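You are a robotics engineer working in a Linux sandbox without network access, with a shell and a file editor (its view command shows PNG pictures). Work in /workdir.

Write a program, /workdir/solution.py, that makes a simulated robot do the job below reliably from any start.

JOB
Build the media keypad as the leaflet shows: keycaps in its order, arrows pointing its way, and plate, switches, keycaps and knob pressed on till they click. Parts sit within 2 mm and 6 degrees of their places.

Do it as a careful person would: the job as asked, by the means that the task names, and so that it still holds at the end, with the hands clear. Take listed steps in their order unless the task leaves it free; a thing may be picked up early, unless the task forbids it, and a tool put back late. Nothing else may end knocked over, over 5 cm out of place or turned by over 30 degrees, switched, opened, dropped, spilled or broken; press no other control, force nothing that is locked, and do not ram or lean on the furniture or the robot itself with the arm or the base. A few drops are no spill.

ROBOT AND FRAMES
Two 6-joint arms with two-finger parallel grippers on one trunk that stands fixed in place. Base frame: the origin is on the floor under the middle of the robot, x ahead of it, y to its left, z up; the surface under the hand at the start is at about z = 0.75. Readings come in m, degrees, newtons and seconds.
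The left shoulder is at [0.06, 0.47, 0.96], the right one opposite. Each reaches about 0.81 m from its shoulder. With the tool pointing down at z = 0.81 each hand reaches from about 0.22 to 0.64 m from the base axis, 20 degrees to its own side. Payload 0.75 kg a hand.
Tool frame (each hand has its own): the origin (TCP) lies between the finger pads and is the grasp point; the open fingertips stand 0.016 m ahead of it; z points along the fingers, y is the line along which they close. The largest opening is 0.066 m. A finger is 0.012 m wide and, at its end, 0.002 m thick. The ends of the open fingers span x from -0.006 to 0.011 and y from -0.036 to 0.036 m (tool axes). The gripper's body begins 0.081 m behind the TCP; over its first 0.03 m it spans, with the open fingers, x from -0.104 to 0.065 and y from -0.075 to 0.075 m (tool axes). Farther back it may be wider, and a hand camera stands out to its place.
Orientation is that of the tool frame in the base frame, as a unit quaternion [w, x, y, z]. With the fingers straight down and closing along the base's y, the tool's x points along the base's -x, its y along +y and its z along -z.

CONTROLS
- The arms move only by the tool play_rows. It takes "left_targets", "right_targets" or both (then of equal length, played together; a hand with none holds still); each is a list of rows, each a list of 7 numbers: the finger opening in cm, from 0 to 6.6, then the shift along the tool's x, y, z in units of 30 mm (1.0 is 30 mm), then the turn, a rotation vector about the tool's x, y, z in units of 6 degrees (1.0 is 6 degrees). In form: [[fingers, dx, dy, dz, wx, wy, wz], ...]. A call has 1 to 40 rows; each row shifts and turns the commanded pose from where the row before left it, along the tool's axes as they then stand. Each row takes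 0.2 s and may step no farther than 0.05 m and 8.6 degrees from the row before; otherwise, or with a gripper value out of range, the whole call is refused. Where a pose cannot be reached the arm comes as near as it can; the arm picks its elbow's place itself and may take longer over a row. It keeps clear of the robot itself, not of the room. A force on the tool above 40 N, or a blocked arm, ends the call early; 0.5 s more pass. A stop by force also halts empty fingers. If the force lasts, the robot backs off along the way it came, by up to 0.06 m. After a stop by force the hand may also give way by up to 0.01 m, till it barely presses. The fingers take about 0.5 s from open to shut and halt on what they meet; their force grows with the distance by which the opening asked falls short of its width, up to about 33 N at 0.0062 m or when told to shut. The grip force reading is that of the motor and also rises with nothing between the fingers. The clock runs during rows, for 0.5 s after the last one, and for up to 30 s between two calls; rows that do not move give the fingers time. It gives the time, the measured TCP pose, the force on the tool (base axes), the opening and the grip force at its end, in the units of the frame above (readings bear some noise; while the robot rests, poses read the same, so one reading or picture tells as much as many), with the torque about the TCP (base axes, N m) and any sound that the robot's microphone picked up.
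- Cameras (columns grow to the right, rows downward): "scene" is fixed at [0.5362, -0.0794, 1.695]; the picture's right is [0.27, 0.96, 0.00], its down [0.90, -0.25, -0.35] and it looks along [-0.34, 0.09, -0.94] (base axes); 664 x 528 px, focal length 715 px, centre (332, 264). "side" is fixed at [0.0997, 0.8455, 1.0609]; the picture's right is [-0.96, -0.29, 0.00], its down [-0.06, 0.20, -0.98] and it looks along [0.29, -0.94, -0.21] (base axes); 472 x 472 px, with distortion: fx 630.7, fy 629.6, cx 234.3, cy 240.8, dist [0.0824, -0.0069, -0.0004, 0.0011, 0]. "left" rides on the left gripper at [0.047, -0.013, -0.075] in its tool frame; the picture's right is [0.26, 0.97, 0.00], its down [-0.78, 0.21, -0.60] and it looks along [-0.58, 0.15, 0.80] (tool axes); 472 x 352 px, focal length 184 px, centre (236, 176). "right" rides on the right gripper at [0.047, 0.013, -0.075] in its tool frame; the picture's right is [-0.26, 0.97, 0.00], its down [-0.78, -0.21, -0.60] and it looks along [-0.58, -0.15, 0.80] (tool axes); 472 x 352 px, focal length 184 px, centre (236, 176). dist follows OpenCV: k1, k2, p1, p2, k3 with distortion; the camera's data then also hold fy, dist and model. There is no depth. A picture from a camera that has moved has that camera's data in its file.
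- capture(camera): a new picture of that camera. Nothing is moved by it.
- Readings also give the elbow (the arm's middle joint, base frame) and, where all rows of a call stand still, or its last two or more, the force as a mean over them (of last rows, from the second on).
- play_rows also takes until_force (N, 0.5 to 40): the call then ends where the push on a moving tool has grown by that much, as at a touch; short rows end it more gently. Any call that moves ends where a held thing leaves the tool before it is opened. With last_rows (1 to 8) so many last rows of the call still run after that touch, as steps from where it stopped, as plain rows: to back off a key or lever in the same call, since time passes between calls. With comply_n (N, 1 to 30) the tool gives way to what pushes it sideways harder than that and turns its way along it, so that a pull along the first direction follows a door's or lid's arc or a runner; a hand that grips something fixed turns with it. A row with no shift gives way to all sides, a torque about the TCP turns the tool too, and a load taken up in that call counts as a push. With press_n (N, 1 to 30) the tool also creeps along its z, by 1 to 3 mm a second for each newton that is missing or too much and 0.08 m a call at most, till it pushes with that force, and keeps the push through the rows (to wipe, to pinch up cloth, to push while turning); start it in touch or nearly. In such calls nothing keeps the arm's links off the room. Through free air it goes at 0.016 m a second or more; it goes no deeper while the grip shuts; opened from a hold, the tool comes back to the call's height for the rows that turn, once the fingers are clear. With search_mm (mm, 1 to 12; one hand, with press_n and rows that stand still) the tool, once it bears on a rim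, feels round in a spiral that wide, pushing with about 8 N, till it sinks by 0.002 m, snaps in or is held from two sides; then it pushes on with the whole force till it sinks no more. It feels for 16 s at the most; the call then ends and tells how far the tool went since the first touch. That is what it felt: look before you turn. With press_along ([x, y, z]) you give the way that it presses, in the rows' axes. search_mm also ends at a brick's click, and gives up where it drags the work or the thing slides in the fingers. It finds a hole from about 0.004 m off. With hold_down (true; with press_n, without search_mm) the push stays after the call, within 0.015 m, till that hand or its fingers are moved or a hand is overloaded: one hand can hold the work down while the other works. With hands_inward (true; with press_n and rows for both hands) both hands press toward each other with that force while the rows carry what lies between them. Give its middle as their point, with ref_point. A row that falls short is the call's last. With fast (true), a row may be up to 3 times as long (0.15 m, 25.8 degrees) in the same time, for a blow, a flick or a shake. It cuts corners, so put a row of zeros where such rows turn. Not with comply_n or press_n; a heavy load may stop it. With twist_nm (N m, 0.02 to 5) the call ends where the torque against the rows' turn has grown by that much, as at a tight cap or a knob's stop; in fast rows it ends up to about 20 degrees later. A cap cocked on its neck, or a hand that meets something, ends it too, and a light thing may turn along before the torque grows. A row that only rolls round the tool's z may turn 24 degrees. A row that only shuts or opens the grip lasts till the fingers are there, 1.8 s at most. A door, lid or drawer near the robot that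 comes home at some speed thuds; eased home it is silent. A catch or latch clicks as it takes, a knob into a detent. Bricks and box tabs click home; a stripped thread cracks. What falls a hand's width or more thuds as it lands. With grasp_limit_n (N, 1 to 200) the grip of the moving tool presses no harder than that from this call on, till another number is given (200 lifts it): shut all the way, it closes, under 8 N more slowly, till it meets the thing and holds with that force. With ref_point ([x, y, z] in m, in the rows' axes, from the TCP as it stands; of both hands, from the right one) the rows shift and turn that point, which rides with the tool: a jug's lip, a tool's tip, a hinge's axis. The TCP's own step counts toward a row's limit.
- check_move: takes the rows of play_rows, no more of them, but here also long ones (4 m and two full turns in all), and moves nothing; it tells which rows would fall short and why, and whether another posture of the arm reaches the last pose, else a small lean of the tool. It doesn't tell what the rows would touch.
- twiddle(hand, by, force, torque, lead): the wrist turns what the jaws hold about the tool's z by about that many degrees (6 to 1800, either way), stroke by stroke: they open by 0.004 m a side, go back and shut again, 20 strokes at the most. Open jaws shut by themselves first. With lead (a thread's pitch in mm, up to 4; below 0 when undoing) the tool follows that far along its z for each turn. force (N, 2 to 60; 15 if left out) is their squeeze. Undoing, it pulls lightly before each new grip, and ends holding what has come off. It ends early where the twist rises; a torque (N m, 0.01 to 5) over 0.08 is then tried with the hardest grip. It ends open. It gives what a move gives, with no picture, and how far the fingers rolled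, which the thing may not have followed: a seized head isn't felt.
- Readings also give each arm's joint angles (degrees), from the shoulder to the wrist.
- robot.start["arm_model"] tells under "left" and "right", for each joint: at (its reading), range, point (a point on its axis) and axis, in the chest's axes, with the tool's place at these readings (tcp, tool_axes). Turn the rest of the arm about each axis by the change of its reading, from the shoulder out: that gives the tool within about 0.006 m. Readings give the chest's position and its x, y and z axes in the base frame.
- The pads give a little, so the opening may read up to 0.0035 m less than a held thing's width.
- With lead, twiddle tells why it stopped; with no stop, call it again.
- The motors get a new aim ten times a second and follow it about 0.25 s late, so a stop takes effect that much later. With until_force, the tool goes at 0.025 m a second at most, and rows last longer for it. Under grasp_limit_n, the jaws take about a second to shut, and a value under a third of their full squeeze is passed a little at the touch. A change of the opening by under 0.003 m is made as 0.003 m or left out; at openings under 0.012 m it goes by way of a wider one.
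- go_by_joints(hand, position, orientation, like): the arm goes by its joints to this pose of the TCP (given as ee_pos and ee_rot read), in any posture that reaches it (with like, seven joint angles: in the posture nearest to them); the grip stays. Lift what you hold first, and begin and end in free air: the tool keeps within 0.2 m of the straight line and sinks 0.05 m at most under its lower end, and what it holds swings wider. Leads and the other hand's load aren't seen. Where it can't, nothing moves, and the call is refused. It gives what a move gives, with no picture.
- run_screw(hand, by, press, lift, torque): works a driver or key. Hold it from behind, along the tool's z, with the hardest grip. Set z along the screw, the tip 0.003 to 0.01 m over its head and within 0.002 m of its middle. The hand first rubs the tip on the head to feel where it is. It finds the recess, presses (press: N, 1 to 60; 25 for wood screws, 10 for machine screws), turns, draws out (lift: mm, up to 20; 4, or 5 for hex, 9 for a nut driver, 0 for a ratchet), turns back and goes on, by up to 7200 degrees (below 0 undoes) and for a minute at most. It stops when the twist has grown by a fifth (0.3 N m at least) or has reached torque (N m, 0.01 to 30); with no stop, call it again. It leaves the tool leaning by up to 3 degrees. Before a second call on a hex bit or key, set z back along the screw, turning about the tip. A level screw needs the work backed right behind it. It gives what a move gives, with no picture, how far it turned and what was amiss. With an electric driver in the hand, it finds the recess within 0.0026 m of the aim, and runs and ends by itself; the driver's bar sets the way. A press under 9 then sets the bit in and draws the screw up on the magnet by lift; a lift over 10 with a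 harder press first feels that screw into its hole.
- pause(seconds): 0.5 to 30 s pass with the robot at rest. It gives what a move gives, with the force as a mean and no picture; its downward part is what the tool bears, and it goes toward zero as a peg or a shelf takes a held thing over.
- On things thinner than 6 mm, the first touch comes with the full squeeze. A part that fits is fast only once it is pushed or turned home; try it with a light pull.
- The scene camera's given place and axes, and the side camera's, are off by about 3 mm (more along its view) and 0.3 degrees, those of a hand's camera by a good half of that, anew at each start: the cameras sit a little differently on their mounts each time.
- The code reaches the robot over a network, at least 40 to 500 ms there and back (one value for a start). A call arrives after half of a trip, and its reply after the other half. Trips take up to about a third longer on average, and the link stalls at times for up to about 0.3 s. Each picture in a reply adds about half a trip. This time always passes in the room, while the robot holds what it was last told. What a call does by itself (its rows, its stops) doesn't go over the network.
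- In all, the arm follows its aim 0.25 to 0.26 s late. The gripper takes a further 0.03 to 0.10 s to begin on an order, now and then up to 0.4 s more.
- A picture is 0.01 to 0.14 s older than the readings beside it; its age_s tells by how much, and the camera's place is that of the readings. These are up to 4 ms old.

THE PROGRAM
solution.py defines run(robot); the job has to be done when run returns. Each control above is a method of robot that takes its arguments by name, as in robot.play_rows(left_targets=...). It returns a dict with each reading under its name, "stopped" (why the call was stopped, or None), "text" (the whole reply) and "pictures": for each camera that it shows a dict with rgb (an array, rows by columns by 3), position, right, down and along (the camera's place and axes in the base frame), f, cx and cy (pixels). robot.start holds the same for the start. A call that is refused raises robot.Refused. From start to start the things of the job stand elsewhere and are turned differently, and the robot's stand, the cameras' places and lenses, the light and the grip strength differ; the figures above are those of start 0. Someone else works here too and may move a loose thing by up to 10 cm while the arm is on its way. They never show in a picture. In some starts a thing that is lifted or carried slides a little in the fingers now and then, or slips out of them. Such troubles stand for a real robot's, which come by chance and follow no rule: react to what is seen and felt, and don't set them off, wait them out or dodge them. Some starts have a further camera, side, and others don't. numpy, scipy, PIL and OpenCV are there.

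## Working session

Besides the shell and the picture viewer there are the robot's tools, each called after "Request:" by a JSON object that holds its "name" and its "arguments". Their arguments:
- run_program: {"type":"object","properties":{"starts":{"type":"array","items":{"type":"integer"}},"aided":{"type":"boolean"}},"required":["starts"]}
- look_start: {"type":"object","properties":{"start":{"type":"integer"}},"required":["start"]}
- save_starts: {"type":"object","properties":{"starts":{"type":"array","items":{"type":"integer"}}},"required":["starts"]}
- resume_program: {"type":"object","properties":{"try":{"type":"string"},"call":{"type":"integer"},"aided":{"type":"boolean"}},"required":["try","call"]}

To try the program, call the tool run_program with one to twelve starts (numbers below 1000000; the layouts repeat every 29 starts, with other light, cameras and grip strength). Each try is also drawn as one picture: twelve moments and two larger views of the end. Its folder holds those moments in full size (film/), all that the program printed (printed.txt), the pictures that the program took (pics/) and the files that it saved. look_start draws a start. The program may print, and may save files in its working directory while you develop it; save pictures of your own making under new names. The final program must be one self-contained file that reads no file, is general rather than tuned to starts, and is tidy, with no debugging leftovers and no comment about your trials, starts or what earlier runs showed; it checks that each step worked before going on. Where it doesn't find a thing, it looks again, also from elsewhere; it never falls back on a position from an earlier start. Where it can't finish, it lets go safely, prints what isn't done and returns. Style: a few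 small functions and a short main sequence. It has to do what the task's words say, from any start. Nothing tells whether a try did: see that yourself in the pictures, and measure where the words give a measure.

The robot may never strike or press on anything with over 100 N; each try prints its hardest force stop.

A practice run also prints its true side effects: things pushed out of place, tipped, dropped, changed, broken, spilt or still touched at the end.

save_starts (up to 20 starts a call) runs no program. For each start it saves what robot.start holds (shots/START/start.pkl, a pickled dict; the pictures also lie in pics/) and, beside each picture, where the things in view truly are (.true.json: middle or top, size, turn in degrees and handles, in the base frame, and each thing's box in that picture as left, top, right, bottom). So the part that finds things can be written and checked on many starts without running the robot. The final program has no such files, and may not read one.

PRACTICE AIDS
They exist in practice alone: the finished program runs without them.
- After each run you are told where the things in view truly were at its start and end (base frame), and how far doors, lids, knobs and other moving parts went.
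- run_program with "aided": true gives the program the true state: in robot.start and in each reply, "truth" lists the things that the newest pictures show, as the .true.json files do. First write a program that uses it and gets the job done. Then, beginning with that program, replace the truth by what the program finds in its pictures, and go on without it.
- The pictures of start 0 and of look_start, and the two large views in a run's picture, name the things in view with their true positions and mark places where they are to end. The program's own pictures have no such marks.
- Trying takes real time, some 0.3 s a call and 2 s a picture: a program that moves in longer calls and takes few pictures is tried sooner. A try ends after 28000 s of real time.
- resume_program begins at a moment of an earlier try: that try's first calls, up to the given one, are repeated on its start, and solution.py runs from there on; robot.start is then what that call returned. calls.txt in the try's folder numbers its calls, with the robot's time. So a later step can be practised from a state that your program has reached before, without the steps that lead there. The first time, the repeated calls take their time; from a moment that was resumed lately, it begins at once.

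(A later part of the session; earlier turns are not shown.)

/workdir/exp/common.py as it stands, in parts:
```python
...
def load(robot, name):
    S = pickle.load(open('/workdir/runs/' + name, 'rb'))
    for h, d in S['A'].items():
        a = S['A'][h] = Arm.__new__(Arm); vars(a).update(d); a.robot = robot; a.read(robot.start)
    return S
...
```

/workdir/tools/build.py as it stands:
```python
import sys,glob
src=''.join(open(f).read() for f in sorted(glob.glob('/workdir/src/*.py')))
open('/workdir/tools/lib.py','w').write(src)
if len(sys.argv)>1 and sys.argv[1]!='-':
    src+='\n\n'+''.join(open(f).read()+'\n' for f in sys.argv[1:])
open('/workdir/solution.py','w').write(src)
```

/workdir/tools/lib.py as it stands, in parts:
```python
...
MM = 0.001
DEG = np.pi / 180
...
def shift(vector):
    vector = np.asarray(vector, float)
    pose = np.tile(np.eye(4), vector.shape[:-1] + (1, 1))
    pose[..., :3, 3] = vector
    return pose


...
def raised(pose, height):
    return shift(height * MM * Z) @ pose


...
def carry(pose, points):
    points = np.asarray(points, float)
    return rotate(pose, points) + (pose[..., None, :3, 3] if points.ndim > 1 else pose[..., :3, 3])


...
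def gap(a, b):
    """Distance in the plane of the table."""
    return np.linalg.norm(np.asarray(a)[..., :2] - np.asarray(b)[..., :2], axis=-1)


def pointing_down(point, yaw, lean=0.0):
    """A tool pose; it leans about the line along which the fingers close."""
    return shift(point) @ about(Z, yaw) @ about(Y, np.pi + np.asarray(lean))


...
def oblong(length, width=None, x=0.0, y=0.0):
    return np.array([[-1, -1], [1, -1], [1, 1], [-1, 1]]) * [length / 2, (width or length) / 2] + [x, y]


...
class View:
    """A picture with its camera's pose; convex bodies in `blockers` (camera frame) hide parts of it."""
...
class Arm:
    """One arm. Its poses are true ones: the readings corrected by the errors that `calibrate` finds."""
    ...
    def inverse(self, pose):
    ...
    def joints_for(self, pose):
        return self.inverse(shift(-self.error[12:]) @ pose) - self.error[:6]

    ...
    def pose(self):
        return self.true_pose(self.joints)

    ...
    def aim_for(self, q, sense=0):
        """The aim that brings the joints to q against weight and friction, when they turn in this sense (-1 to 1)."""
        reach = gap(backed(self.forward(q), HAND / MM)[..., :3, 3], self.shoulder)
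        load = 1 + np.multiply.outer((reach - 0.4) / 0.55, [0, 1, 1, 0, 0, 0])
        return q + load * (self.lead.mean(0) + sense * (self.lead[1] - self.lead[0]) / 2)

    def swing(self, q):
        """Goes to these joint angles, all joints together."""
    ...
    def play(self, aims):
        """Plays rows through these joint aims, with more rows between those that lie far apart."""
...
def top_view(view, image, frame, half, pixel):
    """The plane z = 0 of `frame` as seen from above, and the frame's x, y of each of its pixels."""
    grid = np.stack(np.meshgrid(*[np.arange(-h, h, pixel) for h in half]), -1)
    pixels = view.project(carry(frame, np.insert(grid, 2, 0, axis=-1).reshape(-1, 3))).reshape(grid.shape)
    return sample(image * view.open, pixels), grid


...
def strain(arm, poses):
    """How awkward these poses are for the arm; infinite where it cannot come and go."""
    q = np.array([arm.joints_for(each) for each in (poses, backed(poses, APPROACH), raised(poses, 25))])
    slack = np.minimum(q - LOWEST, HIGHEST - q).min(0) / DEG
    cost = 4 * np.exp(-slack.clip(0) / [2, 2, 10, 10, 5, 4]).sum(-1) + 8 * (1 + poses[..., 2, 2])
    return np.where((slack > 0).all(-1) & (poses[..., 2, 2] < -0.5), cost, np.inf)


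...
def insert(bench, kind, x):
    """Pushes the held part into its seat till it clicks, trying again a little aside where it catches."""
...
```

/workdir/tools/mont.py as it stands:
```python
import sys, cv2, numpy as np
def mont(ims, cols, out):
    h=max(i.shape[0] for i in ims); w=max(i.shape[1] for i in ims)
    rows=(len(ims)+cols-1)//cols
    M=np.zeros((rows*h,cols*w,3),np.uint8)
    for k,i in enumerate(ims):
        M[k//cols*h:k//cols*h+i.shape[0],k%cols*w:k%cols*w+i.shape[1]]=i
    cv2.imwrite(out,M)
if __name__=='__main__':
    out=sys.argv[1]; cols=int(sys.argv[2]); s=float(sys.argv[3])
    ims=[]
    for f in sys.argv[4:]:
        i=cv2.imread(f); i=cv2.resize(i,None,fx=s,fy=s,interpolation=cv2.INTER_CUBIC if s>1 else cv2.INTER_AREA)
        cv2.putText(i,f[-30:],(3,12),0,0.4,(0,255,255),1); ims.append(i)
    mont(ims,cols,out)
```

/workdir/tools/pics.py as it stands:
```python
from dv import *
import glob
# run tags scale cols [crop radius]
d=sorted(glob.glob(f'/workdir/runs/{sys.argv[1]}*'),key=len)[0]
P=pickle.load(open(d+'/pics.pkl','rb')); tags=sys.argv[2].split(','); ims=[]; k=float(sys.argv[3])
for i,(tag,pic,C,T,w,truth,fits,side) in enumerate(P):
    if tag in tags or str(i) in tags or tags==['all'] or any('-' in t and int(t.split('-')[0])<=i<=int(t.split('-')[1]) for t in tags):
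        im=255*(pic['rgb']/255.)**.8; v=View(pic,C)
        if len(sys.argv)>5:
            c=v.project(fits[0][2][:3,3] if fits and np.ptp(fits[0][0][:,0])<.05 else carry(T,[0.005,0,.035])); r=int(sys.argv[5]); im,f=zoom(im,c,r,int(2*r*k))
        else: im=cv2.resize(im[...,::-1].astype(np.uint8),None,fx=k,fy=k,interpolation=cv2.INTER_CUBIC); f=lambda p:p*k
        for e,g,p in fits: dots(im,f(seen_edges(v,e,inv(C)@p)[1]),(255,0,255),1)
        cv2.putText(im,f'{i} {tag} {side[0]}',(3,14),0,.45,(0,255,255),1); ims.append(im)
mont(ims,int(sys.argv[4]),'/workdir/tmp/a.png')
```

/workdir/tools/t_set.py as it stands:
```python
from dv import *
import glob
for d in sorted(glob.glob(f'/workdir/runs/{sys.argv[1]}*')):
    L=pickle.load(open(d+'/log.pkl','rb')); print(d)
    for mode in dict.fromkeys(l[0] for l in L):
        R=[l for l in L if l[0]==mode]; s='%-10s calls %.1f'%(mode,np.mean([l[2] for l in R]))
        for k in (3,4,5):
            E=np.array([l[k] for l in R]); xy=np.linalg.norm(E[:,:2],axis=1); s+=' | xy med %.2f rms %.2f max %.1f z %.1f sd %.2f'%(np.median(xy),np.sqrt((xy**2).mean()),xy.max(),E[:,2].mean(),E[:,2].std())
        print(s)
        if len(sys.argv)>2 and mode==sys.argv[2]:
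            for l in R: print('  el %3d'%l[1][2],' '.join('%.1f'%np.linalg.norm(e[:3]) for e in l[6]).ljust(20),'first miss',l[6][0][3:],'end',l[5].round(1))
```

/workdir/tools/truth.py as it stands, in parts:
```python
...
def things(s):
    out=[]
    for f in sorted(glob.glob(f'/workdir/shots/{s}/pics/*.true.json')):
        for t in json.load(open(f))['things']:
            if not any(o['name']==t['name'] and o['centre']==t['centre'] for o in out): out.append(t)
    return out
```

```bash
cd /workdir; cat > tools/t_low.py <<'EOF'
import sys,glob,re
for d in sorted(glob.glob(f'/workdir/runs/{sys.argv[1]}*')):
    print(d); cur=None; out=''
    for l in open(d+'/out.txt'):
        l=l.strip()
        m=re.match(r'> (insert|move_big|press_on) #(\d+) t\d+ *(\D*)',l)
        if m:
            if out: print(out)
            out='  %s %s:'%(m[2],(m[3] or m[1])[:7]); cur=m[1]
        elif l.startswith('> pick_up') or l.startswith('> set_down') or l.startswith('> inspect'): cur=None
        elif cur and l.startswith('slide'): out+=' %.1f'%-float(re.match(r'slide \[\S+ \S+ (\S+)',l)[1])
        elif cur and l.startswith('< lower'): out+=' |'
        elif cur and l.startswith('push') and not l.startswith('push 0'): m=re.match(r'push (\S+) \[\S+ \S+ (\S+)',l); out+=' p%s:%s'%(m[1],m[2])
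        elif cur and l.startswith('!!'): out+=' SNAP' if 'snap' in l or 'click' in l else ' STOP'
        elif l.startswith('TROUBLE'): out+=' '+l[:40]
    print(out)
EOF
python3 tools/t_low.py 031 | cut -c1-330
```

```text
/workdir/runs/031_start1
  44 circuit: -0.6 1.2 |
  66 plate c: -0.4 1.5 |
  87 left : 0.4 p12:-0.0 p20:0.3 SNAP p26:1.2
  166 switch : 0.4 2.3 | SNAP p14:0.7
  242 switch : -0.5 2.6 | SNAP p14:0.9 TROUBLE no hand can get at the switch
  407 switch : -0.1 2.5 | SNAP p14:0.8
  554 switch : 3.1 5.6 | 0.1 1.9 | p14:0.2 SNAP p20:1.3
  842 switch : 0.1 SNAP 1.8 |
  942 blue ke: 4.9 7.3 | 3.9 6.8 | 2.7 6.1 | 3.0 6.4 | 2.3 5.5 | 2.0 5.3 | 1.3 4.7 | 0.8 4.2 | 1.5 5.1 | -0.3 2.9 | p14:0.1 p20:0.2 p26:0.3 p32:0.8 1.4 4.5 | TROUBLE the blue keycap would not go in
  1053 blue ke: -1.8 2.0 | p14:0.4 p20:1.0 p26:1.3 SNAP p32:2.3
  1109 green k: -1.2 1.5 | p14:0.4 p20:0.6 p26:0.9 SNAP p32:1.9
  1169 yellow : 1.1 3.0 | p14:0.2 p20:0.5 SNAP p26:1.7 TROUBLE the white keycap is not in the l
  1972 white k: 1.0 3.1 | p14:0.3 p20:0.3 p26:0.4 p32:1.1 -1.0 2.2 | p14:-0.1 p20:-0.1 p26:0.0 p32:0.4 1.5 1.8 | p14:0.1 p20:2.2 p26:2.3 p32:2.5 1.0 0.3 | p14:1.0 p20:1.3 p26:1.3 p32:1.6 0.5 1.2 | p14:2.0 p20:2.4 p26:2.6 p32:2.7 -1.5 -0.1 | p14:0.2 p20:0.6 p26:0.7 SNAP p32:2.2
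  2095 red key: -1.6 1.8 | p14:0.7 p20:0.8 SNAP p26:1.4
  2128 knob : -0.3 10.4 | p14:1.6 p20:1.8 p26:2.0 p32:2.7 -0.2 2.0 | p14:0.1 p20:0.1 p26:0.2 p32:0.3 -0.6 7.1 | p14:4.4 p20:4.9 p26:6.2 p32:6.4 -2.0 8.0 | p14:-0.1 p20:0.0 p26:0.1 p32:0.3 -3.0 0.5 | p14:0.1 p20:0.3 p26:2.6 p32:2.7 -1.2 7.6 | p14:-0.1 p20:-0.1 p26:0.0 p32:0.5 -0.9 6.6 | p14:6.7 p20:7.1 p26:8.9 p32:9.2 -0.3 7.9 | 
  2306 knob : 7.4 10.8 | p14:-0.1 p20:-0.1 p26:0.0 p32:0.4 -2.3 9.5 | p14:-0.1 p20:-0.1 p26:0.2 p32:0.2 -0.2 8.7 | p14:-0.1 p20:-0.1 p26:-0.1 p32:-0.0 -2.4 8.2 | p14:0.0 p20:0.1 p26:0.1 p32:0.3 -4.0 8.3 | p14:0.0 p20:0.0 p26:0.1 p32:0.1 -0.4 8.3 | p14:-0.1 p20:-0.1 p26:0.0 p32:0.1 0.9 8.0 | p14:0.0 p20:0.0 p26:0.1 p32:0.1 0.6 7.
  2490 knob : 1.3 10.7 | p14:0.0 p20:0.0 p26:0.2 p32:3.2 -0.0 7.1 | p14:0.0 p20:0.1 p26:0.6 p32:11.3 -1.3 1.8 | p14:3.3 p20:6.1 p26:6.2 p32:6.3 1.6 1.0 | p14:2.6 p20:5.3 p26:5.4 p32:5.5 -0.1 1.6 | p14:2.4 p20:5.8 p26:6.2 p32:6.3 -1.9 1.7 | p14:4.0 p20:6.0 p26:6.4 p32:6.6 0.2 2.1 | p14:4.4 p20:6.2 p26:6.5 p32:6.6 -0.4 -0.8 | p14:
/workdir/runs/031_start16
  44 circuit: 0.7 0.4 |
  63 plate c: 0.8 1.6 |
  81 left : 1.1 p12:-0.0 p20:0.1 p26:0.2 SNAP p31:1.0
  109 switch : 0.2 1.4 | SNAP p14:1.0
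  138 switch : -0.0 0.9 | SNAP p14:0.4
  173 switch : -0.5 1.2 | SNAP p14:0.9
  203 switch : 0.7 1.2 | SNAP p14:0.8
  258 switch : 1.6 4.9 | -1.1 2.3 | p14:0.1 p20:0.0 p26:0.1 p32:-0.0 2.1 6.0 | 0.0 2.8 | p14:-0.0 p20:-0.0 p26:-0.0 p32:-0.0 0.1 2.8 | p14:-0.0 p20:0.0 p26:-0.1 p32:-0.1 -0.1 3.1 | p14:0.1 p20:0.1 p26:0.2 p32:0.2 2.8 4.6 | 1.9 4.1 | p14:-0.0 p20:-0.0 p26:-0.1 p32:0.2 2.1 4.8 | 3.0 6.5 | 1.0 4.8 | TROUBLE the switch would not go 
  408 switch : -0.1 1.4 | p14:0.2 SNAP p20:1.1
  464 blue ke: 1.2 1.1 | p14:0.4 SNAP p20:1.2
  490 green k: 0.0 1.5 | p14:2.0 p20:2.0 p26:2.1 SNAP p32:3.1
  544 yellow : -0.8 0.2 | p14:0.3 SNAP p20:1.2
  567 white k: -1.3 0.4 | p14:0.4 SNAP p20:1.1
  622 red key: -1.2 0.4 | p14:0.8 p20:1.0 SNAP p26:1.7
  672 knob : -1.8 -0.7 | p14:0.3 SNAP p20:1.4
/workdir/runs/031_start19
  44 circuit: 1.8 6.6 | 1.5 6.1 | 0.9 0.2 |
  79 plate c: -0.5 0.8 |
  100 left : 0.7 p12:0.2 p20:0.4 SNAP p26:1.4
  130 switch : -0.8 2.3 | p14:0.3 p20:0.4 p26:0.4 p32:0.6 2.8 6.7 | -0.3 3.3 | p14:0.1 p20:-0.0 p26:0.1 p32:0.2 2.0 2.1 | p14:0.2 p20:0.3 p26:0.4 p32:0.5 1.6 5.6 | 1.9 2.0 | p14:0.2 p20:0.2 p26:0.3 p32:0.3 1.9 5.7 | 2.7 4.6 | 2.5 6.5 | 2.2 5.7 | -0.1 3.7 | p14:0.1 p20:0.2 p26:0.3 p32:0.3 TROUBLE the switch would not go in
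  278 switch : -1.3 1.3 | SNAP p14:1.0 TROUBLE the switch is not in the left ha
  362 switch : -2.4 1.4 | SNAP p14:0.9
  415 switch : -2.2 1.7 | SNAP p14:1.1 TROUBLE the switch is not in the left ha TROUBLE the switch is not in the left ha TROUBLE the switch is not in the left ha
  542 switch : 1.9 4.7 | -0.4 3.4 | p14:0.0 p20:-0.0 p26:0.0 p32:0.1 0.7 3.4 | p14:-0.0 p20:0.1 p26:0.1 p32:0.2 0.3 3.8 | p14:-0.1 p20:-0.1 p26:-0.0 p32:-0.0 0.6 4.5 | p14:-0.0 p20:-0.0 p26:0.1 p32:0.3 0.5 4.4 | p14:0.0 p20:0.0 p26:0.1 p32:0.2 1.1 4.9 | 1.4 4.8 | 1.6 5.4 | 1.8 5.8 | 2.9 6.4 | TROUBLE the switch would not go in
/workdir/runs/031_start21
  44 case: -1.6 1.3 |
  64 circuit: 1.0 1.5 |
  81 plate c: 0.0 0.9 |
  99 left : 0.0 p12:0.2 p20:0.4 SNAP p26:1.1
  160 switch : 0.4 2.6 | p14:1.1 SNAP p20:2.0
  214 switch : 1.4 5.4 | 3.3 3.7 | SNAP p14:0.9
  292 switch : 2.0 5.8 | 2.9 6.9 | 3.3 7.2 | 3.4 7.4 | 4.0 7.5 | 2.5 SNAP 2.0 |
  396 switch : 1.6 2.0 | SNAP p14:1.3
  451 switch : -1.0 1.2 | SNAP p14:1.0
  504 blue ke: 0.1 2.0 | p14:0.4 p20:0.5 SNAP p26:1.5
  562 green k: -1.5 0.3 | p14:0.4 p20:0.5 p26:0.7 SNAP p32:1.7
  620 yellow : 0.6 2.1 | p14:0.1 p20:0.1 p26:0.3 p32:0.6 0.8 1.6 | p14:0.1 p20:0.6 p26:0.5 SNAP p32:1.9 TROUBLE the white keycap is not in the l
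  703 white k: -2.7 0.5 | p14:0.3 SNAP p20:0.9
  758 red key: -2.8 0.3 | p14:0.5 p20:0.8 SNAP p26:1.6
  811 knob : -2.2 0.7 | p14:0.1 p20:0.3 p26:0.4 p32:3.5 -2.2 -0.2 | p14:0.2 p20:0.3 p26:0.4 SNAP p32:2.0
/workdir/runs/031_start4
  44 circuit: 1.0 0.5 |
  65 plate c: STOP TROUBLE the plate is not in the left han TROUBLE the circuit board is not to be s
/workdir/runs/031_start7
  44 circuit: 0.7 2.4 |
  63 plate c: STOP TROUBLE the left hand was stopped on its
  78 plate c: 1.0 1.7 |
  102 left : 2.4 p12:0.1 p20:0.2 p26:0.5 SNAP p31:1.6
  165 switch : -0.9 1.6 | p14:0.3 p20:0.3 p26:0.5 p32:0.5 -1.0 2.2 | p14:0.0 p20:0.1 p26:0.2 p32:0.3 0.5 2.3 | p14:0.2 p20:0.2 p26:0.3 p32:0.5 -0.8 1.6 | p14:0.2 p20:0.2 p26:0.3 p32:0.5 0.5 2.5 | p14:0.1 p20:0.2 p26:0.3 p32:0.4 3.3 7.2 | 0.2 2.7 | p14:0.1 p20:0.2 p26:0.3 p32:0.4 2.3 6.3 | 3.0 6.9 | 2.7 6.7 | 2.1 6.0 | TROUBLE th
  346 switch : 2.0 4.0 | p14:0.1 p20:0.2 p26:0.2 p32:0.3 1.0 4.9 | 1.8 5.8 | 3.0 6.9 | 0.9 4.8 | 3.6 7.6 | 1.7 5.6 | 3.0 6.9 | 1.7 5.6 | 1.7 5.7 | 1.1 4.9 | TROUBLE the switch would not go in
  502 switch : -0.9 2.9 | p14:0.1 p20:0.2 p26:0.2 p32:0.3 2.2 3.8 | p14:0.1 p20:0.2 p26:0.3 p32:0.4 -0.1 3.9 | p14:0.1 p20:0.2 p26:0.3 p32:0.4 0.2 4.1 | p14:0.2 p20:0.2 p26:0.3 p32:0.3 -0.1 3.8 | p14:0.0 p20:0.1 p26:0.2 p32:0.2 0.4 3.6 | p14:0.1 p20:0.1 p26:0.2 p32:0.3 0.6 3.7 | p14:0.2 p20:0.2 p26:0.4 p32:0.4 2.1 6.1 | 2.1 6.0 
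  657 switch : 1.7 1.8 | SNAP p14:0.8
  728 switch : 0.2 1.8 | SNAP p14:0.7
  783 switch : 1.0 4.5 | p14:1.1 p20:1.1 p26:1.1 p32:1.2 0.9 4.8 | 1.4 5.3 | 3.3 7.3 | 1.4 5.2 | 3.9 7.9 | 1.5 5.4 | 2.5 6.4 | 1.3 5.3 | 3.8 7.6 | 2.7 5.2 | TROUBLE the switch would not go in
  915 switch : -0.6 2.1 | SNAP p14:1.0
  946 switch : -1.0 1.7 | p14:0.2 p20:0.3 p26:0.3 p32:0.4 2.5 6.5 | -0.0 3.8 | p14:0.1 p20:0.2 p26:0.2 p32:0.6 2.9 6.8 | 2.5 6.4 | -0.2 3.7 | p14:0.2 p20:0.3 p26:0.4 p32:0.4 2.4 6.3 | -0.6 3.4 | p14:0.2 p20:0.2 p26:0.4 p32:0.5 2.1 6.0 | 3.0 6.9 | 2.6 6.5 | TROUBLE the switch would not go in
  1099 switch : -1.2 2.5 | p14:-0.0 p20:0.1 p26:0.1 p32:0.2 0.2 4.0 | p14:-0.0 p20:0.1 p26:0.2 p32:0.2 4.6 8.5 | 1.0 4.8 | -0.5 3.4 | p14:0.1 p20:0.2 p26:0.3 p32:0.4 2.9 6.9 | -0.5 3.5 | p14:0.1 p20:0.1 p26:0.2 p32:0.3 3.0 6.9 | 2.8 4.0 | p14:-0.0 p20:0.1 p26:0.1 p32:0.2 3.9 7.7 | 3.6 4.0 | p14:0.1 p20:0.2 p26:0.3 p32:0.4 TROUBL
  1249 switch : 1.6 5.5 | 1.4 4.6 | -0.4 3.5 | SNAP p14:1.1 TROUBLE the switch is not in the left ha
  1352 switch : -0.1 2.4 | p14:0.0 p20:0.1 p26:0.2 p32:0.3 2.5 3.1 | p14:0.1 p20:0.2 p26:0.2 p32:0.4 2.3 6.3 | 0.9 4.8 | 3.9 7.9 | 0.6 4.4 | p14:-0.1 p20:-0.0 p26:0.2 p32:0.2 0.2 4.0 | p14:-0.0 p20:-0.0 p26:0.1 p32:0.2 0.2 4.0 | p14:0.1 p20:0.2 p26:0.2 p32:0.3 3.1 6.9 | -0.5 3.4 | p14:0.1 p20:0.1 p26:0.2 p32:0.3 0.1 3.9 | p14:0.
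  1522 switch : -1.6 -0.3 | SNAP p14:1.1
  1606 blue ke: -0.4 0.9 | p14:0.7 SNAP p20:1.5
  1665 green k: -0.4 0.7 | p14:0.5 p20:0.7 p26:0.9 SNAP p32:2.0
  1721 yellow : -1.2 0.8 | p14:0.4 p20:0.4 SNAP p26:1.3 TROUBLE the white keycap is not in the l TROUBLE the white keycap would not come  TROUBLE the white keycap would not come  TROUBLE the white keycap is not in the l
```

```bash
cd /workdir; cat tools/t_plan.py tools/truth.py tools/dv.py; cd tools; python3 pics.py 031_start1 661,662,663,664,655,656,657,695 1.5 4 50
```

```text
from dv import *
import json
from multiprocessing import Pool
def truth(n):
    T=[]
    for cam in ('scene','side','left','right'):
        try: t=json.load(open(f'/workdir/shots/{n}/pics/000_{cam}.true.json'))
        except: continue
        for x in (t if isinstance(t,list) else t['things']):
            if not any(x['name']==o['name'] and gap(x['centre'],o['centre'])<.003 for o in T): T.append(x)
    return T
def tp(t,z): return flat(*t['centre'][:2],z,t['yaw']*DEG)
def one(n):
    out=[]; T=truth(n); st=pickle.load(open(f'/workdir/shots/{n}/start.pkl','rb')); b=Bench(types.SimpleNamespace(start=st)); N=lambda s:[t for t in T if s in t['name']]
    b.circuit.pose=tp(N('circuit')[0],MAT_Z+.008); b.board=b.circuit.pose@shift([.195,-.045,-.008]); b.leaflet=tp(N('leaflet')[0],MAT_Z)@shift([0,-.0965,0]) if N('leaflet') else b.board@shift([0,.132,0])
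    b.plate.pose=tp(N('case')[0],MAT_Z+.0206); b.big=[b.plate]
    for t in T:
        k={'keycap':KEYCAPS[3],'key switch':SWITCH,'knurled knob':KNOB}.get(t['name'])
        if not k: continue
        if t['tilt']<5 or t['tilt']>175: P=about(Z,t['yaw']*DEG)@about(Y,t['tilt']*DEG)
        elif t['tilt']<60:
            c=carry(inv(b.board),t['centre']); o=np.sign(c)*(X if abs(c[0])-.295>abs(c[1])-.105 else Y); o=rotate(b.board,o); P=turn(np.cross(Z,o)*t['tilt']*DEG)@about(Z,np.arctan2(o[1],o[0])+.7)
        else: P=about(Z,t['yaw']*DEG)@about(Y,t['tilt']*DEG)
        P=moved_to(P,t['centre']-P[:3,2]*k.middle*MM); P[2,3]+=floor_under(b.board,np.array(t['centre']))-carry(P,k.corners)[:,2].min()
        b.loose.append(Thing(centre(k,P),None,k,P))
    for th in list(b.loose):
        t0=time.process_time(); line='%s T%d:'%(th.kind.name[:6],tilt_of(th.pose)/DEG); keep=th.pose; tot=None
        try:
          for i in range(5):
            arm,G,ready,c=choose_grasp(b,th,b.plate.pose@shift([.016,0,0])); tot=tot or c; room=b.relief(th).room(carry(th.pose@G,hand_points(opening(th.kind))))
            line+=' %s%d r%d c%.0f'%(arm.side[0],180-tilt_of(th.pose@G)/DEG,room,c)
            if ready: break
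            held=inv(G); sl=np.arctan2(held[0,2],-held[2,2])/DEG; R=Regrasps(b,th.kind,b.relief(th)); tool=R.best_placing(b.arms.index(arm),sl); P=tool@held; tl=tilt_of(P)/DEG
            rest=min(th.kind.rests,key=lambda r:abs(r-tl)); ax=unit(np.cross(Z,P[:3,2])); P=turn(ax*(rest-tl)*DEG)@P; P=moved_to(P,tool[:3,3]-P[:3,2]*th.kind.middle*MM); P[2,3]+=MAT_Z-carry(P,th.kind.corners)[:,2].min(); th.pose=P; line+=' >%d T%d'%(180-tilt_of(tool)/DEG,tl)
        except Trouble as e: line+=' FAIL'; tot=99
        th.pose=keep
        if tot>16 : out.append(line)
    return '%d [%d] '%(n,len(b.loose))+' | '.join(out)
for l in Pool(2).imap(one,[int(a) for a in sys.argv[1:]] or range(29)): print(l)
import json,glob
def things(s):
    out=[]
    for f in sorted(glob.glob(f'/workdir/shots/{s}/pics/*.true.json')):
        for t in json.load(open(f))['things']:
            if not any(o['name']==t['name'] and o['centre']==t['centre'] for o in out): out.append(t)
    return out
from lib import *
import pickle,types,sys,time
from mont import mont
np.set_printoptions(precision=2,suppress=True,linewidth=170)
def arms(log):
    A={}
    for h in ('left','right'):
        A[h]=Arm(types.SimpleNamespace(start=log['start']),h); A[h].error=log['err'][h]
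    return A
def bgr(v): return np.ascontiguousarray(v.image[...,::-1].clip(0,255).astype(np.uint8))
def zoom(pic,c,r,size):
    s=size/(2*r); M=np.array([[s,0,-s*(c[0]-.5-r)-.5],[0,s,-s*(c[1]-.5-r)-.5]])
    im=cv2.warpAffine(np.ascontiguousarray(pic[...,::-1]).clip(0,255).astype(np.uint8),M,(size,size),flags=cv2.INTER_CUBIC)
    return im,lambda p:(np.asarray(p)-c+r)*s
def dots(im,P,col=(255,0,255),r=1):
    for p in P: cv2.circle(im,(int(p[0]*8-4),int(p[1]*8-4)),r*8,col,-1,cv2.LINE_AA,3)
```

View /workdir/tmp/a.png

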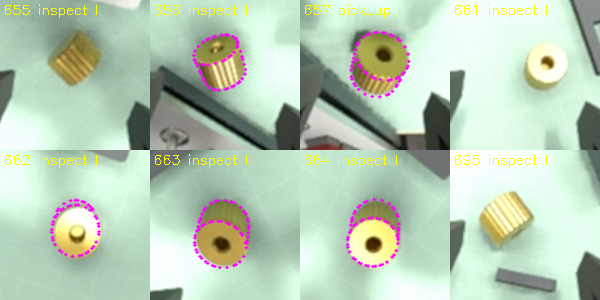

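```bash
cd /workdir; cat > exp/e17.py <<'EOF'
import pickle
SAG = np.array([0, -0.95, -0.55, 0, 0, 0]) * DEG
FRICTION = np.array([0.28, 0.62, 0.36, 0.13, 0.1, 0.28]) * DEG
class Arm2(Arm):
    def slide(self, goal, step=15 * MM, touching=False):
        Arm.slide(self, goal, step, True)
    def settle(self, goal, onward, within=0.7 * MM, tries=5):
        q = self.joints_for(goal); way = self.joints_for(onward) - q; sense = np.sign(way + self.bias); errs = []
        back = q - 0.7 * way - sense * self.back * DEG
        for _ in range(tries):
            self.play([self.aim_for(back, -1.3 * sense)] * 2 + list(self.aim_for(np.linspace(back, q, self.rows + 1)[1:], sense)))
            miss = q - self.joints; e = goal[:3, 3] - self.pose[:3, 3]; errs.append(np.r_[e / MM, miss / DEG, sense, (self.aim - self.joints) / DEG])
            self.lead = self.lead + (0.8 if _ == 0 else 0.6) * miss.clip(-DEG, DEG) * np.where([sense < 0, sense > 0], 1, self.share)
            if np.linalg.norm(e * [1, 1, 0.6]) < within: break
        return errs
def run(robot):
    np.set_printoptions(precision=1, suppress=True, linewidth=200); log = []
    class C:
        n = 0; start = robot.start
        def __getattr__(s, k): C.n += 1; return getattr(robot, k)
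    for mode, bias, share, rows, back in (('B', .1, 1, 3, .25), ('C', .1, .3, 3, .25), ('D', .1, .3, 6, .25)):
        arm = Arm2(C(), 'left'); arm.lead = np.array([SAG - FRICTION, SAG + FRICTION]); arm.bias, arm.share, arm.rows, arm.back = bias * DEG * np.array([1, 0, 0, 1, 0, 1]), share, rows, back
        rng = np.random.default_rng(1); arm.swing(arm.inverse(pointing_down([0.38, 0.15, 0.95], 0)))
        for i in range(24):
            while True:
                r, a = rng.uniform(.33, .575), rng.uniform(-1.0, -.3)
                G = pointing_down([arm.shoulder[0] + r * np.cos(a), arm.shoulder[1] + r * np.sin(a), .86], a + rng.uniform(-2.5, 2.5), (i % 4 == 3) * rng.uniform(-.7, .7))
                if strain(arm, G) < 20 and G[0, 3] > .3: break
            arm.play(arm.aim_for(arm.joints_for(np.array([raised(arm.pose, 30), raised(G, 40), raised(G, 25)]))))
            arm.swing(arm.joints_for(raised(G, 25)))
            arm.slide(raised(G, 8), touching=True); e0 = (G[:3, 3] - arm.pose[:3, 3]) / MM + [0, 0, 8]; n = C.n
            errs = arm.settle(raised(G, 4.5), G)
            e1 = (G[:3, 3] - arm.pose[:3, 3]) / MM + [0, 0, 4.5]; n = C.n - n
            arm.slide(G, 1.5 * MM, touching=True); e2 = (G[:3, 3] - arm.pose[:3, 3]) / MM
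            log.append((mode, arm.joints / DEG, n, e0, e1, e2, errs))
    pickle.dump(log, open('log.pkl', 'wb'))
EOF
python3 tools/build.py exp/e17.py
```

```text
(no output)
```

Request:
{"name": "run_program", "arguments": {"starts": [21], "aided": true}}

```text
start 21: the program ran to its end; ended at 1014 s after 521 calls; force stops 0; side effects: none; picture: runs/038_start21/film.png
truly, at the start (base frame, m): keypad case middle [0.39, 0.032, 0.774], turned 139.0 degrees; keypad circuit board middle [0.484, 0.207, 0.779], turned -90.0 degrees; switch plate middle [0.394, 0.207, 0.771], turned -90.0 degrees; key switch middle [0.522, -0.212, 0.768], turned -40.0 degrees; key switch middle [0.454, -0.085, 0.768], turned -66.0 degrees; key switch middle [0.346, -0.069, 0.768], turned -150.0 degrees; key switch middle [0.406, -0.147, 0.768], turned 176.0 degrees; key switch middle [0.359, -0.192, 0.768], turned -112.0 degrees; keycap middle [0.538, -0.269, 0.765], turned -36.0 degrees; keycap middle [0.488, -0.195, 0.765], turned -5.0 degrees; keycap middle [0.452, -0.275, 0.765], turned -75.0 degrees; keycap middle [0.404, -0.278, 0.765], turned 106.0 degrees; keycap middle [0.532, -0.17, 0.765], turned -12.0 degrees; knurled knob middle [0.425, -0.209, 0.769], turned -148.0 degrees; project board middle [0.439, 0.012, 0.759], turned -90.0 degrees; leaflet middle [0.668, 0.01, 0.883], turned -90.0 degrees
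truly, at the end (base frame, m): keypad case middle [0.39, 0.032, 0.774], turned 139.0 degrees; keypad circuit board middle [0.484, 0.207, 0.779], turned -90.0 degrees; switch plate middle [0.394, 0.207, 0.771], turned -90.0 degrees; key switch middle [0.522, -0.212, 0.768], turned -40.0 degrees; key switch middle [0.454, -0.085, 0.768], turned -66.0 degrees; key switch middle [0.346, -0.069, 0.768], turned -150.0 degrees; key switch middle [0.406, -0.147, 0.768], turned 176.0 degrees; key switch middle [0.359, -0.192, 0.768], turned -112.0 degrees; keycap middle [0.538, -0.269, 0.765], turned -36.0 degrees; keycap middle [0.488, -0.195, 0.765], turned -5.0 degrees; keycap middle [0.452, -0.275, 0.765], turned -75.0 degrees; keycap middle [0.404, -0.278, 0.765], turned 106.0 degrees; keycap middle [0.532, -0.17, 0.765], turned -12.0 degrees; knurled knob middle [0.425, -0.209, 0.769], turned -148.0 degrees; steel parts dish middle [0.488, 0.4, 0.771], turned -1.0 degrees; ruler middle [0.348, 0.492, 0.751], turned -88.0 degrees
```

```bash
cd /workdir/tools; python3 t_set.py 038 D | cut -c1-190
```

```text
/workdir/runs/038_start21
B          calls 3.5 | xy med 1.17 rms 1.54 max 3.5 z 0.0 sd 1.24 | xy med 0.44 rms 0.57 max 1.4 z -0.2 sd 0.56 | xy med 0.50 rms 1.04 max 3.6 z 0.2 sd 1.47
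C          calls 3.0 | xy med 1.09 rms 1.13 max 1.8 z -0.2 sd 1.18 | xy med 0.50 rms 0.63 max 1.7 z -0.1 sd 0.52 | xy med 0.59 rms 0.75 max 1.6 z 0.2 sd 0.93
D          calls 3.1 | xy med 0.86 rms 1.43 max 4.0 z -0.4 sd 1.04 | xy med 0.45 rms 0.68 max 2.2 z -0.0 sd 0.69 | xy med 0.72 rms 1.00 max 1.9 z 0.2 sd 0.87
  el  90 1.0 1.9 1.0 0.7      first miss [ 0.05  0.13 -0.03 -0.11  0.14 -0.28  1.    1.    1.    1.   -1.    1.    0.33 -0.23 -0.24  0.02  0.04  0.  ] end [-0.3  0.4  0.7]
  el 103 1.2 1.9 0.7 1.7 1.1  first miss [-0.12 -0.35  0.32  0.16 -0.52 -0.28  1.    1.    1.    1.   -1.    1.    0.26 -0.52 -0.17  0.14 -0.16 -0.08] end [ 0.2 -0.3  0.4]
  el  87 1.1 2.9 1.7 0.1      first miss [-0.04  0.16 -0.46 -0.01  0.56  0.21  1.    1.    1.    1.   -1.    1.    0.3  -0.15 -0.51  0.15  0.43  0.33] end [-1.2 -0.3 -0.4]
  el 104 1.0 0.3              first miss [ 0.11  0.09  0.07 -0.3  -0.02  0.12  1.    1.    1.    1.   -1.    1.    0.32 -0.28 -0.14 -0.04  0.02  0.08] end [-0.5  0.2 -0.9]
  el 114 0.7                  first miss [-0.04 -0.04 -0.04  0.26 -0.01 -0.11  1.    1.    1.    1.   -1.    1.    0.25 -0.31 -0.17  0.34  0.02 -0.09] end [-0.7  0.  -0.7]
  el  71 0.5                  first miss [ 0.09 -0.03  0.06 -0.16  0.04  0.38  1.    1.    1.    1.   -1.    1.    0.35 -0.42 -0.15  0.13  0.06  0.3 ] end [ 0.6 -0.6  2. ]
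  el  48 3.3 1.6 0.6          first miss [ 0.01 -0.02 -0.51 -0.1   0.12  0.01  1.    1.    1.    1.   -1.    1.    0.35 -0.47 -0.67  0.07  0.18  0.23] end [-0.6  0.5 -0.6]
  el  98 1.6 0.4              first miss [-0.16 -0.02  0.26  0.37 -0.07 -0.23  1.    1.    1.    1.   -1.   -1.    0.18 -0.22 -0.43  0.36  0.3  -0.53] end [ 0.1 -0.6  1. ]
  el  63 2.4 0.7              first miss [ 0.15 -0.35  0.21 -0.18 -0.05  0.22  1.    1.    1.    1.   -1.    1.    0.4  -0.69 -0.09  0.04 -0.11  0.39] end [ 0.4 -1.1  0. ]
  el 113 2.9 1.0 0.9          first miss [-0.08  0.17  0.33  0.13 -0.27 -0.12  1.    1.    1.    1.   -1.    1.    0.22 -0.27  0.06  0.35 -0.2   0.06] end [-0.9 -0.6  0.9]
  el 110 0.8                  first miss [-0.01 -0.31  0.31 -0.1  -0.36  0.02  1.    1.    1.    1.   -1.    1.    0.16 -0.48  0.05  0.19 -0.16 -0.02] end [-0.3 -0.6 -0.8]
  el  60 1.9 0.5              first miss [ 0.25  0.15 -0.23 -0.15  0.17  0.23  1.    1.    1.    1.   -1.    1.    0.41 -0.38 -0.26  0.07  0.08  0.2 ] end [ 0.2 -0.8  1. ]
  el  63 0.7                  first miss [ 0.13 -0.01 -0.08 -0.23  0.16  0.23  1.    1.    1.    1.   -1.    1.    0.5  -0.38 -0.29 -0.09  0.17  0.49] end [-0.8 -0.7  0.8]
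  el  66 1.1 1.8 0.5          first miss [-0.01  0.03 -0.25  0.    0.22 -0.07  1.    1.    1.    1.   -1.    1.    0.46 -0.35 -0.54 -0.05  0.37  0.37] end [ 0.4 -0.5  0.3]
  el  56 0.8 3.0 1.6 0.7 1.4  first miss [-0.04  0.22 -0.36 -0.06  0.23 -0.25  1.    1.    1.    1.   -1.    1.    0.36 -0.16 -0.69 -0.01  0.4   0.15] end [ 0.4  0.2 -0.1]
  el  78 1.6 0.7 1.1 0.9      first miss [-0.07 -0.25  0.44 -0.25 -0.25 -0.27  1.    1.    1.   -1.   -1.    1.    0.45 -0.58  0.12 -0.44 -0.16  0.24] end [-0.1 -0.4  0. ]
  el  79 2.1 1.3 2.2 1.2 2.6  first miss [-0.22 -0.09 -0.16  0.27 -0.02 -0.25  1.    1.    1.    1.   -1.    1.    0.26 -0.27 -0.39  0.1   0.07  0.17] end [-1.4  1.  -1.8]
  el  63 1.6 2.4 1.7 0.4      first miss [ 0.01 -0.23  0.52  0.03 -0.18  0.07  1.    1.    1.    1.   -1.    1.    0.21 -0.58 -0.31  0.2  -0.09  0.08] end [1.9 0.2 0.5]
  el  99 2.0 1.6 0.8          first miss [-0.05 -0.13  0.52  0.1  -0.47 -0.12  1.    1.    1.    1.   -1.    1.    0.28 -0.39  0.2   0.25 -0.3   0.15] end [-0.2  0.6  0.1]
  el 103 1.0 1.2 0.7          first miss [ 0.13  0.01 -0.01 -0.    0.14  0.27  1.    1.    1.    1.   -1.   -1.    0.45 -0.26 -0.08  0.17  0.07 -0.23] end [1.6 1.  1. ]
  el  80 1.7 1.1 0.8 0.9 1.1  first miss [-0.14 -0.08 -0.11  0.16 -0.1   0.17  1.    1.    1.    1.   -1.    1.    0.31 -0.27 -0.23  0.29  0.09  0.35] end [ 0.8  0.  -0.6]
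  el  65 0.4                  first miss [-0.03  0.21 -0.44 -0.01  0.49 -0.05  1.    1.    1.    1.   -1.    1.    0.32 -0.39 -0.43  0.09  0.4   0.25] end [-0.2 -0.1 -0.2]
  el  43 2.8 2.8 6.6 2.8 2.0  first miss [-0.06 -0.21 -0.03  0.   -0.35 -0.19  1.    1.    1.    1.   -1.    1.    0.27 -0.62 -0.48  0.09 -0.04  0.07] end [-1.6 -0.7  1.8]
  el 119 5.2 1.5 1.2 1.1 0.6  first miss [-0.02 -0.29  1.14  0.45 -0.69 -0.25  1.    1.    1.    1.   -1.   -1.    0.21 -0.16  0.    0.61  0.18 -0.48] end [-0.4 -0.2 -0.3]
```

```bash
cd /workdir; grep -h "< calibrate" runs/0[23]*/out.txt | awk '{printf "%s ", $3}'; echo; for w in measure_held pick_up measure_big move_big insert; do echo $w; grep -h "^ *$w pic" runs/031*/out.txt runs/029*/out.txt | python3 -c "
import sys,re,numpy as np
A=np.array([[float(x) for x in re.findall(r'-?\d+\.\d+',l)] for l in sys.stdin]); np.set_printoptions(precision=2,suppress=True)
print(len(A),'q',np.percentile(A[:,0],[0,2,10,50,90])); print(np.percentile(abs(A[:,1:]),[50,90,99,100],axis=0))"; done
python3 - <<'EOF'
import sys; sys.path.insert(0,'/workdir/tools')
from truth import things
import numpy as np
r=[]
for n in range(29):
    c=[t for t in things(n) if 'case' in t['name']][0]; a=np.radians(c['yaw']); d=.055*np.array([np.cos(a),np.sin(a)])
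    r.append(max(np.linalg.norm(np.array(c['centre'][:2])+s*d-[.06,.47]) for s in (-1,1)))
print(np.sort(np.round(r,3)))
EOF
```

```text
0.550 0.659 0.694 0.627 0.529 0.683 0.695 0.667 0.545 0.647 0.576 0.627 0.602 0.601 0.692 0.616 0.506 0.487 0.531 0.626 0.663 0.666 0.602 0.559 0.689 0.673 0.590 0.579 
measure_held
387 q [0.18 0.27 0.42 0.56 0.63]
[[0.1  0.1  0.3  0.3  0.3  0.2 ]
 [0.7  0.6  1.   1.94 2.34 0.5 ]
 [1.93 1.23 1.61 5.   5.41 1.31]
 [4.   3.6  2.   5.5  6.2  1.7 ]]
pick_up
152 q [0.21 0.25 0.36 0.51 0.64]
[[0.4  0.5  0.   0.2  0.2  0.3 ]
 [1.   1.3  0.19 0.6  0.69 0.8 ]
 [1.65 4.08 2.45 1.4  1.1  1.54]
 [2.   5.4  2.8  2.1  1.6  2.3 ]]
measure_big
44 q [0.36 0.41 0.49 0.69 0.84]
[[0.7  0.5  0.5  0.   0.1  0.1 ]
 [2.57 1.4  1.11 0.2  0.3  0.2 ]
 [3.   2.44 2.27 0.41 0.3  0.36]
 [3.   2.7  3.   0.5  0.3  0.4 ]]
move_big
25 q [0.5  0.52 0.55 0.63 0.77]
[[0.3  0.1  0.2  0.2  0.1  0.1 ]
 [0.98 0.62 1.88 0.6  1.52 0.3 ]
 [1.2  1.46 3.15 1.59 2.13 0.55]
 [1.2  1.6  3.2  1.9  2.2  0.6 ]]
insert
245 q [0.25 0.29 0.43 0.63 0.75]
[[0.3  0.3  0.4  0.1  0.1  0.1 ]
 [0.9  1.   0.9  0.2  0.3  0.3 ]
 [4.38 2.1  1.86 0.3  0.6  1.  ]
 [4.9  3.5  2.2  0.4  0.6  1.4 ]]
[0.361 0.394 0.401 0.402 0.405 0.419 0.442 0.469 0.48  0.486 0.488 0.489
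 0.497 0.497 0.502 0.506 0.509 0.521 0.533 0.533 0.538 0.541 0.547 0.549
 0.566 0.566 0.57  0.602 0.613]
```

```bash
cd /workdir/tools; cat > t_stand.py <<'EOF'
from dv import *
ims=[]
for run in ('031_start16','031_start21'):
    P=pickle.load(open(f'/workdir/runs/{run}/pics.pkl','rb')); import glob
    ck=pickle.load(open(sorted(glob.glob(f'/workdir/runs/{run}/ck*.pkl'))[0],'rb')); B=ck['board']
    fs=sorted(glob.glob(f'/workdir/runs/{run}/film/*'))
    best=sorted(range(12,len(P)),key=lambda i:gap(P[i][2][:3,3],carry(B,[-.19,0,0])))[:1]
    for i in best:
        v=View(P[i][1],P[i][2]); fr=B@shift([-.195,0,.008])
        im=np.dstack([top_view(v,v.image[...,k],fr,(.09,.075),.3*MM)[0] for k in (2,1,0)])[::-1].astype(np.uint8).copy()
        f=lambda p:(np.array(p)-[-195,0])*[1,-1]/.3+[300,250]
        for x,y in ((-257,-45),(-133,-45),(-245,45),(-145,45)): cv2.polylines(im,[f(oblong(5,30,x,y)).astype(np.int32)],True,(255,0,255),1)
        ims.append(im); print(i,P[i][2][:3,3])
mont(ims,2,'/workdir/tmp/a.png')
EOF
python3 t_stand.py; ls ../runs/031_start16 ../runs/031_start16/pics | head -40
```

```text
51 [0.32 0.3  0.9 ]
57 [0.41 0.22 0.87]
../runs/031_start16:
calls.txt
ck122.pkl
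ck152.pkl
ck187.pkl
ck215.pkl
ck381.pkl
ck423.pkl
ck44.pkl
ck476.pkl
ck506.pkl
ck556.pkl
ck578.pkl
ck63.pkl
ck634.pkl
ck91.pkl
film
film.png
moves.pkl
out.txt
pics
pics.pkl
printed.txt
solution.py

../runs/031_start16/pics:
000_left.json
000_left.png
000_right.json
000_right.png
000_scene.json
000_scene.png
000_side.json
000_side.png
003_scene.json
003_scene.png
005_right.json
005_right.png
008_right.json
008_right.png
```

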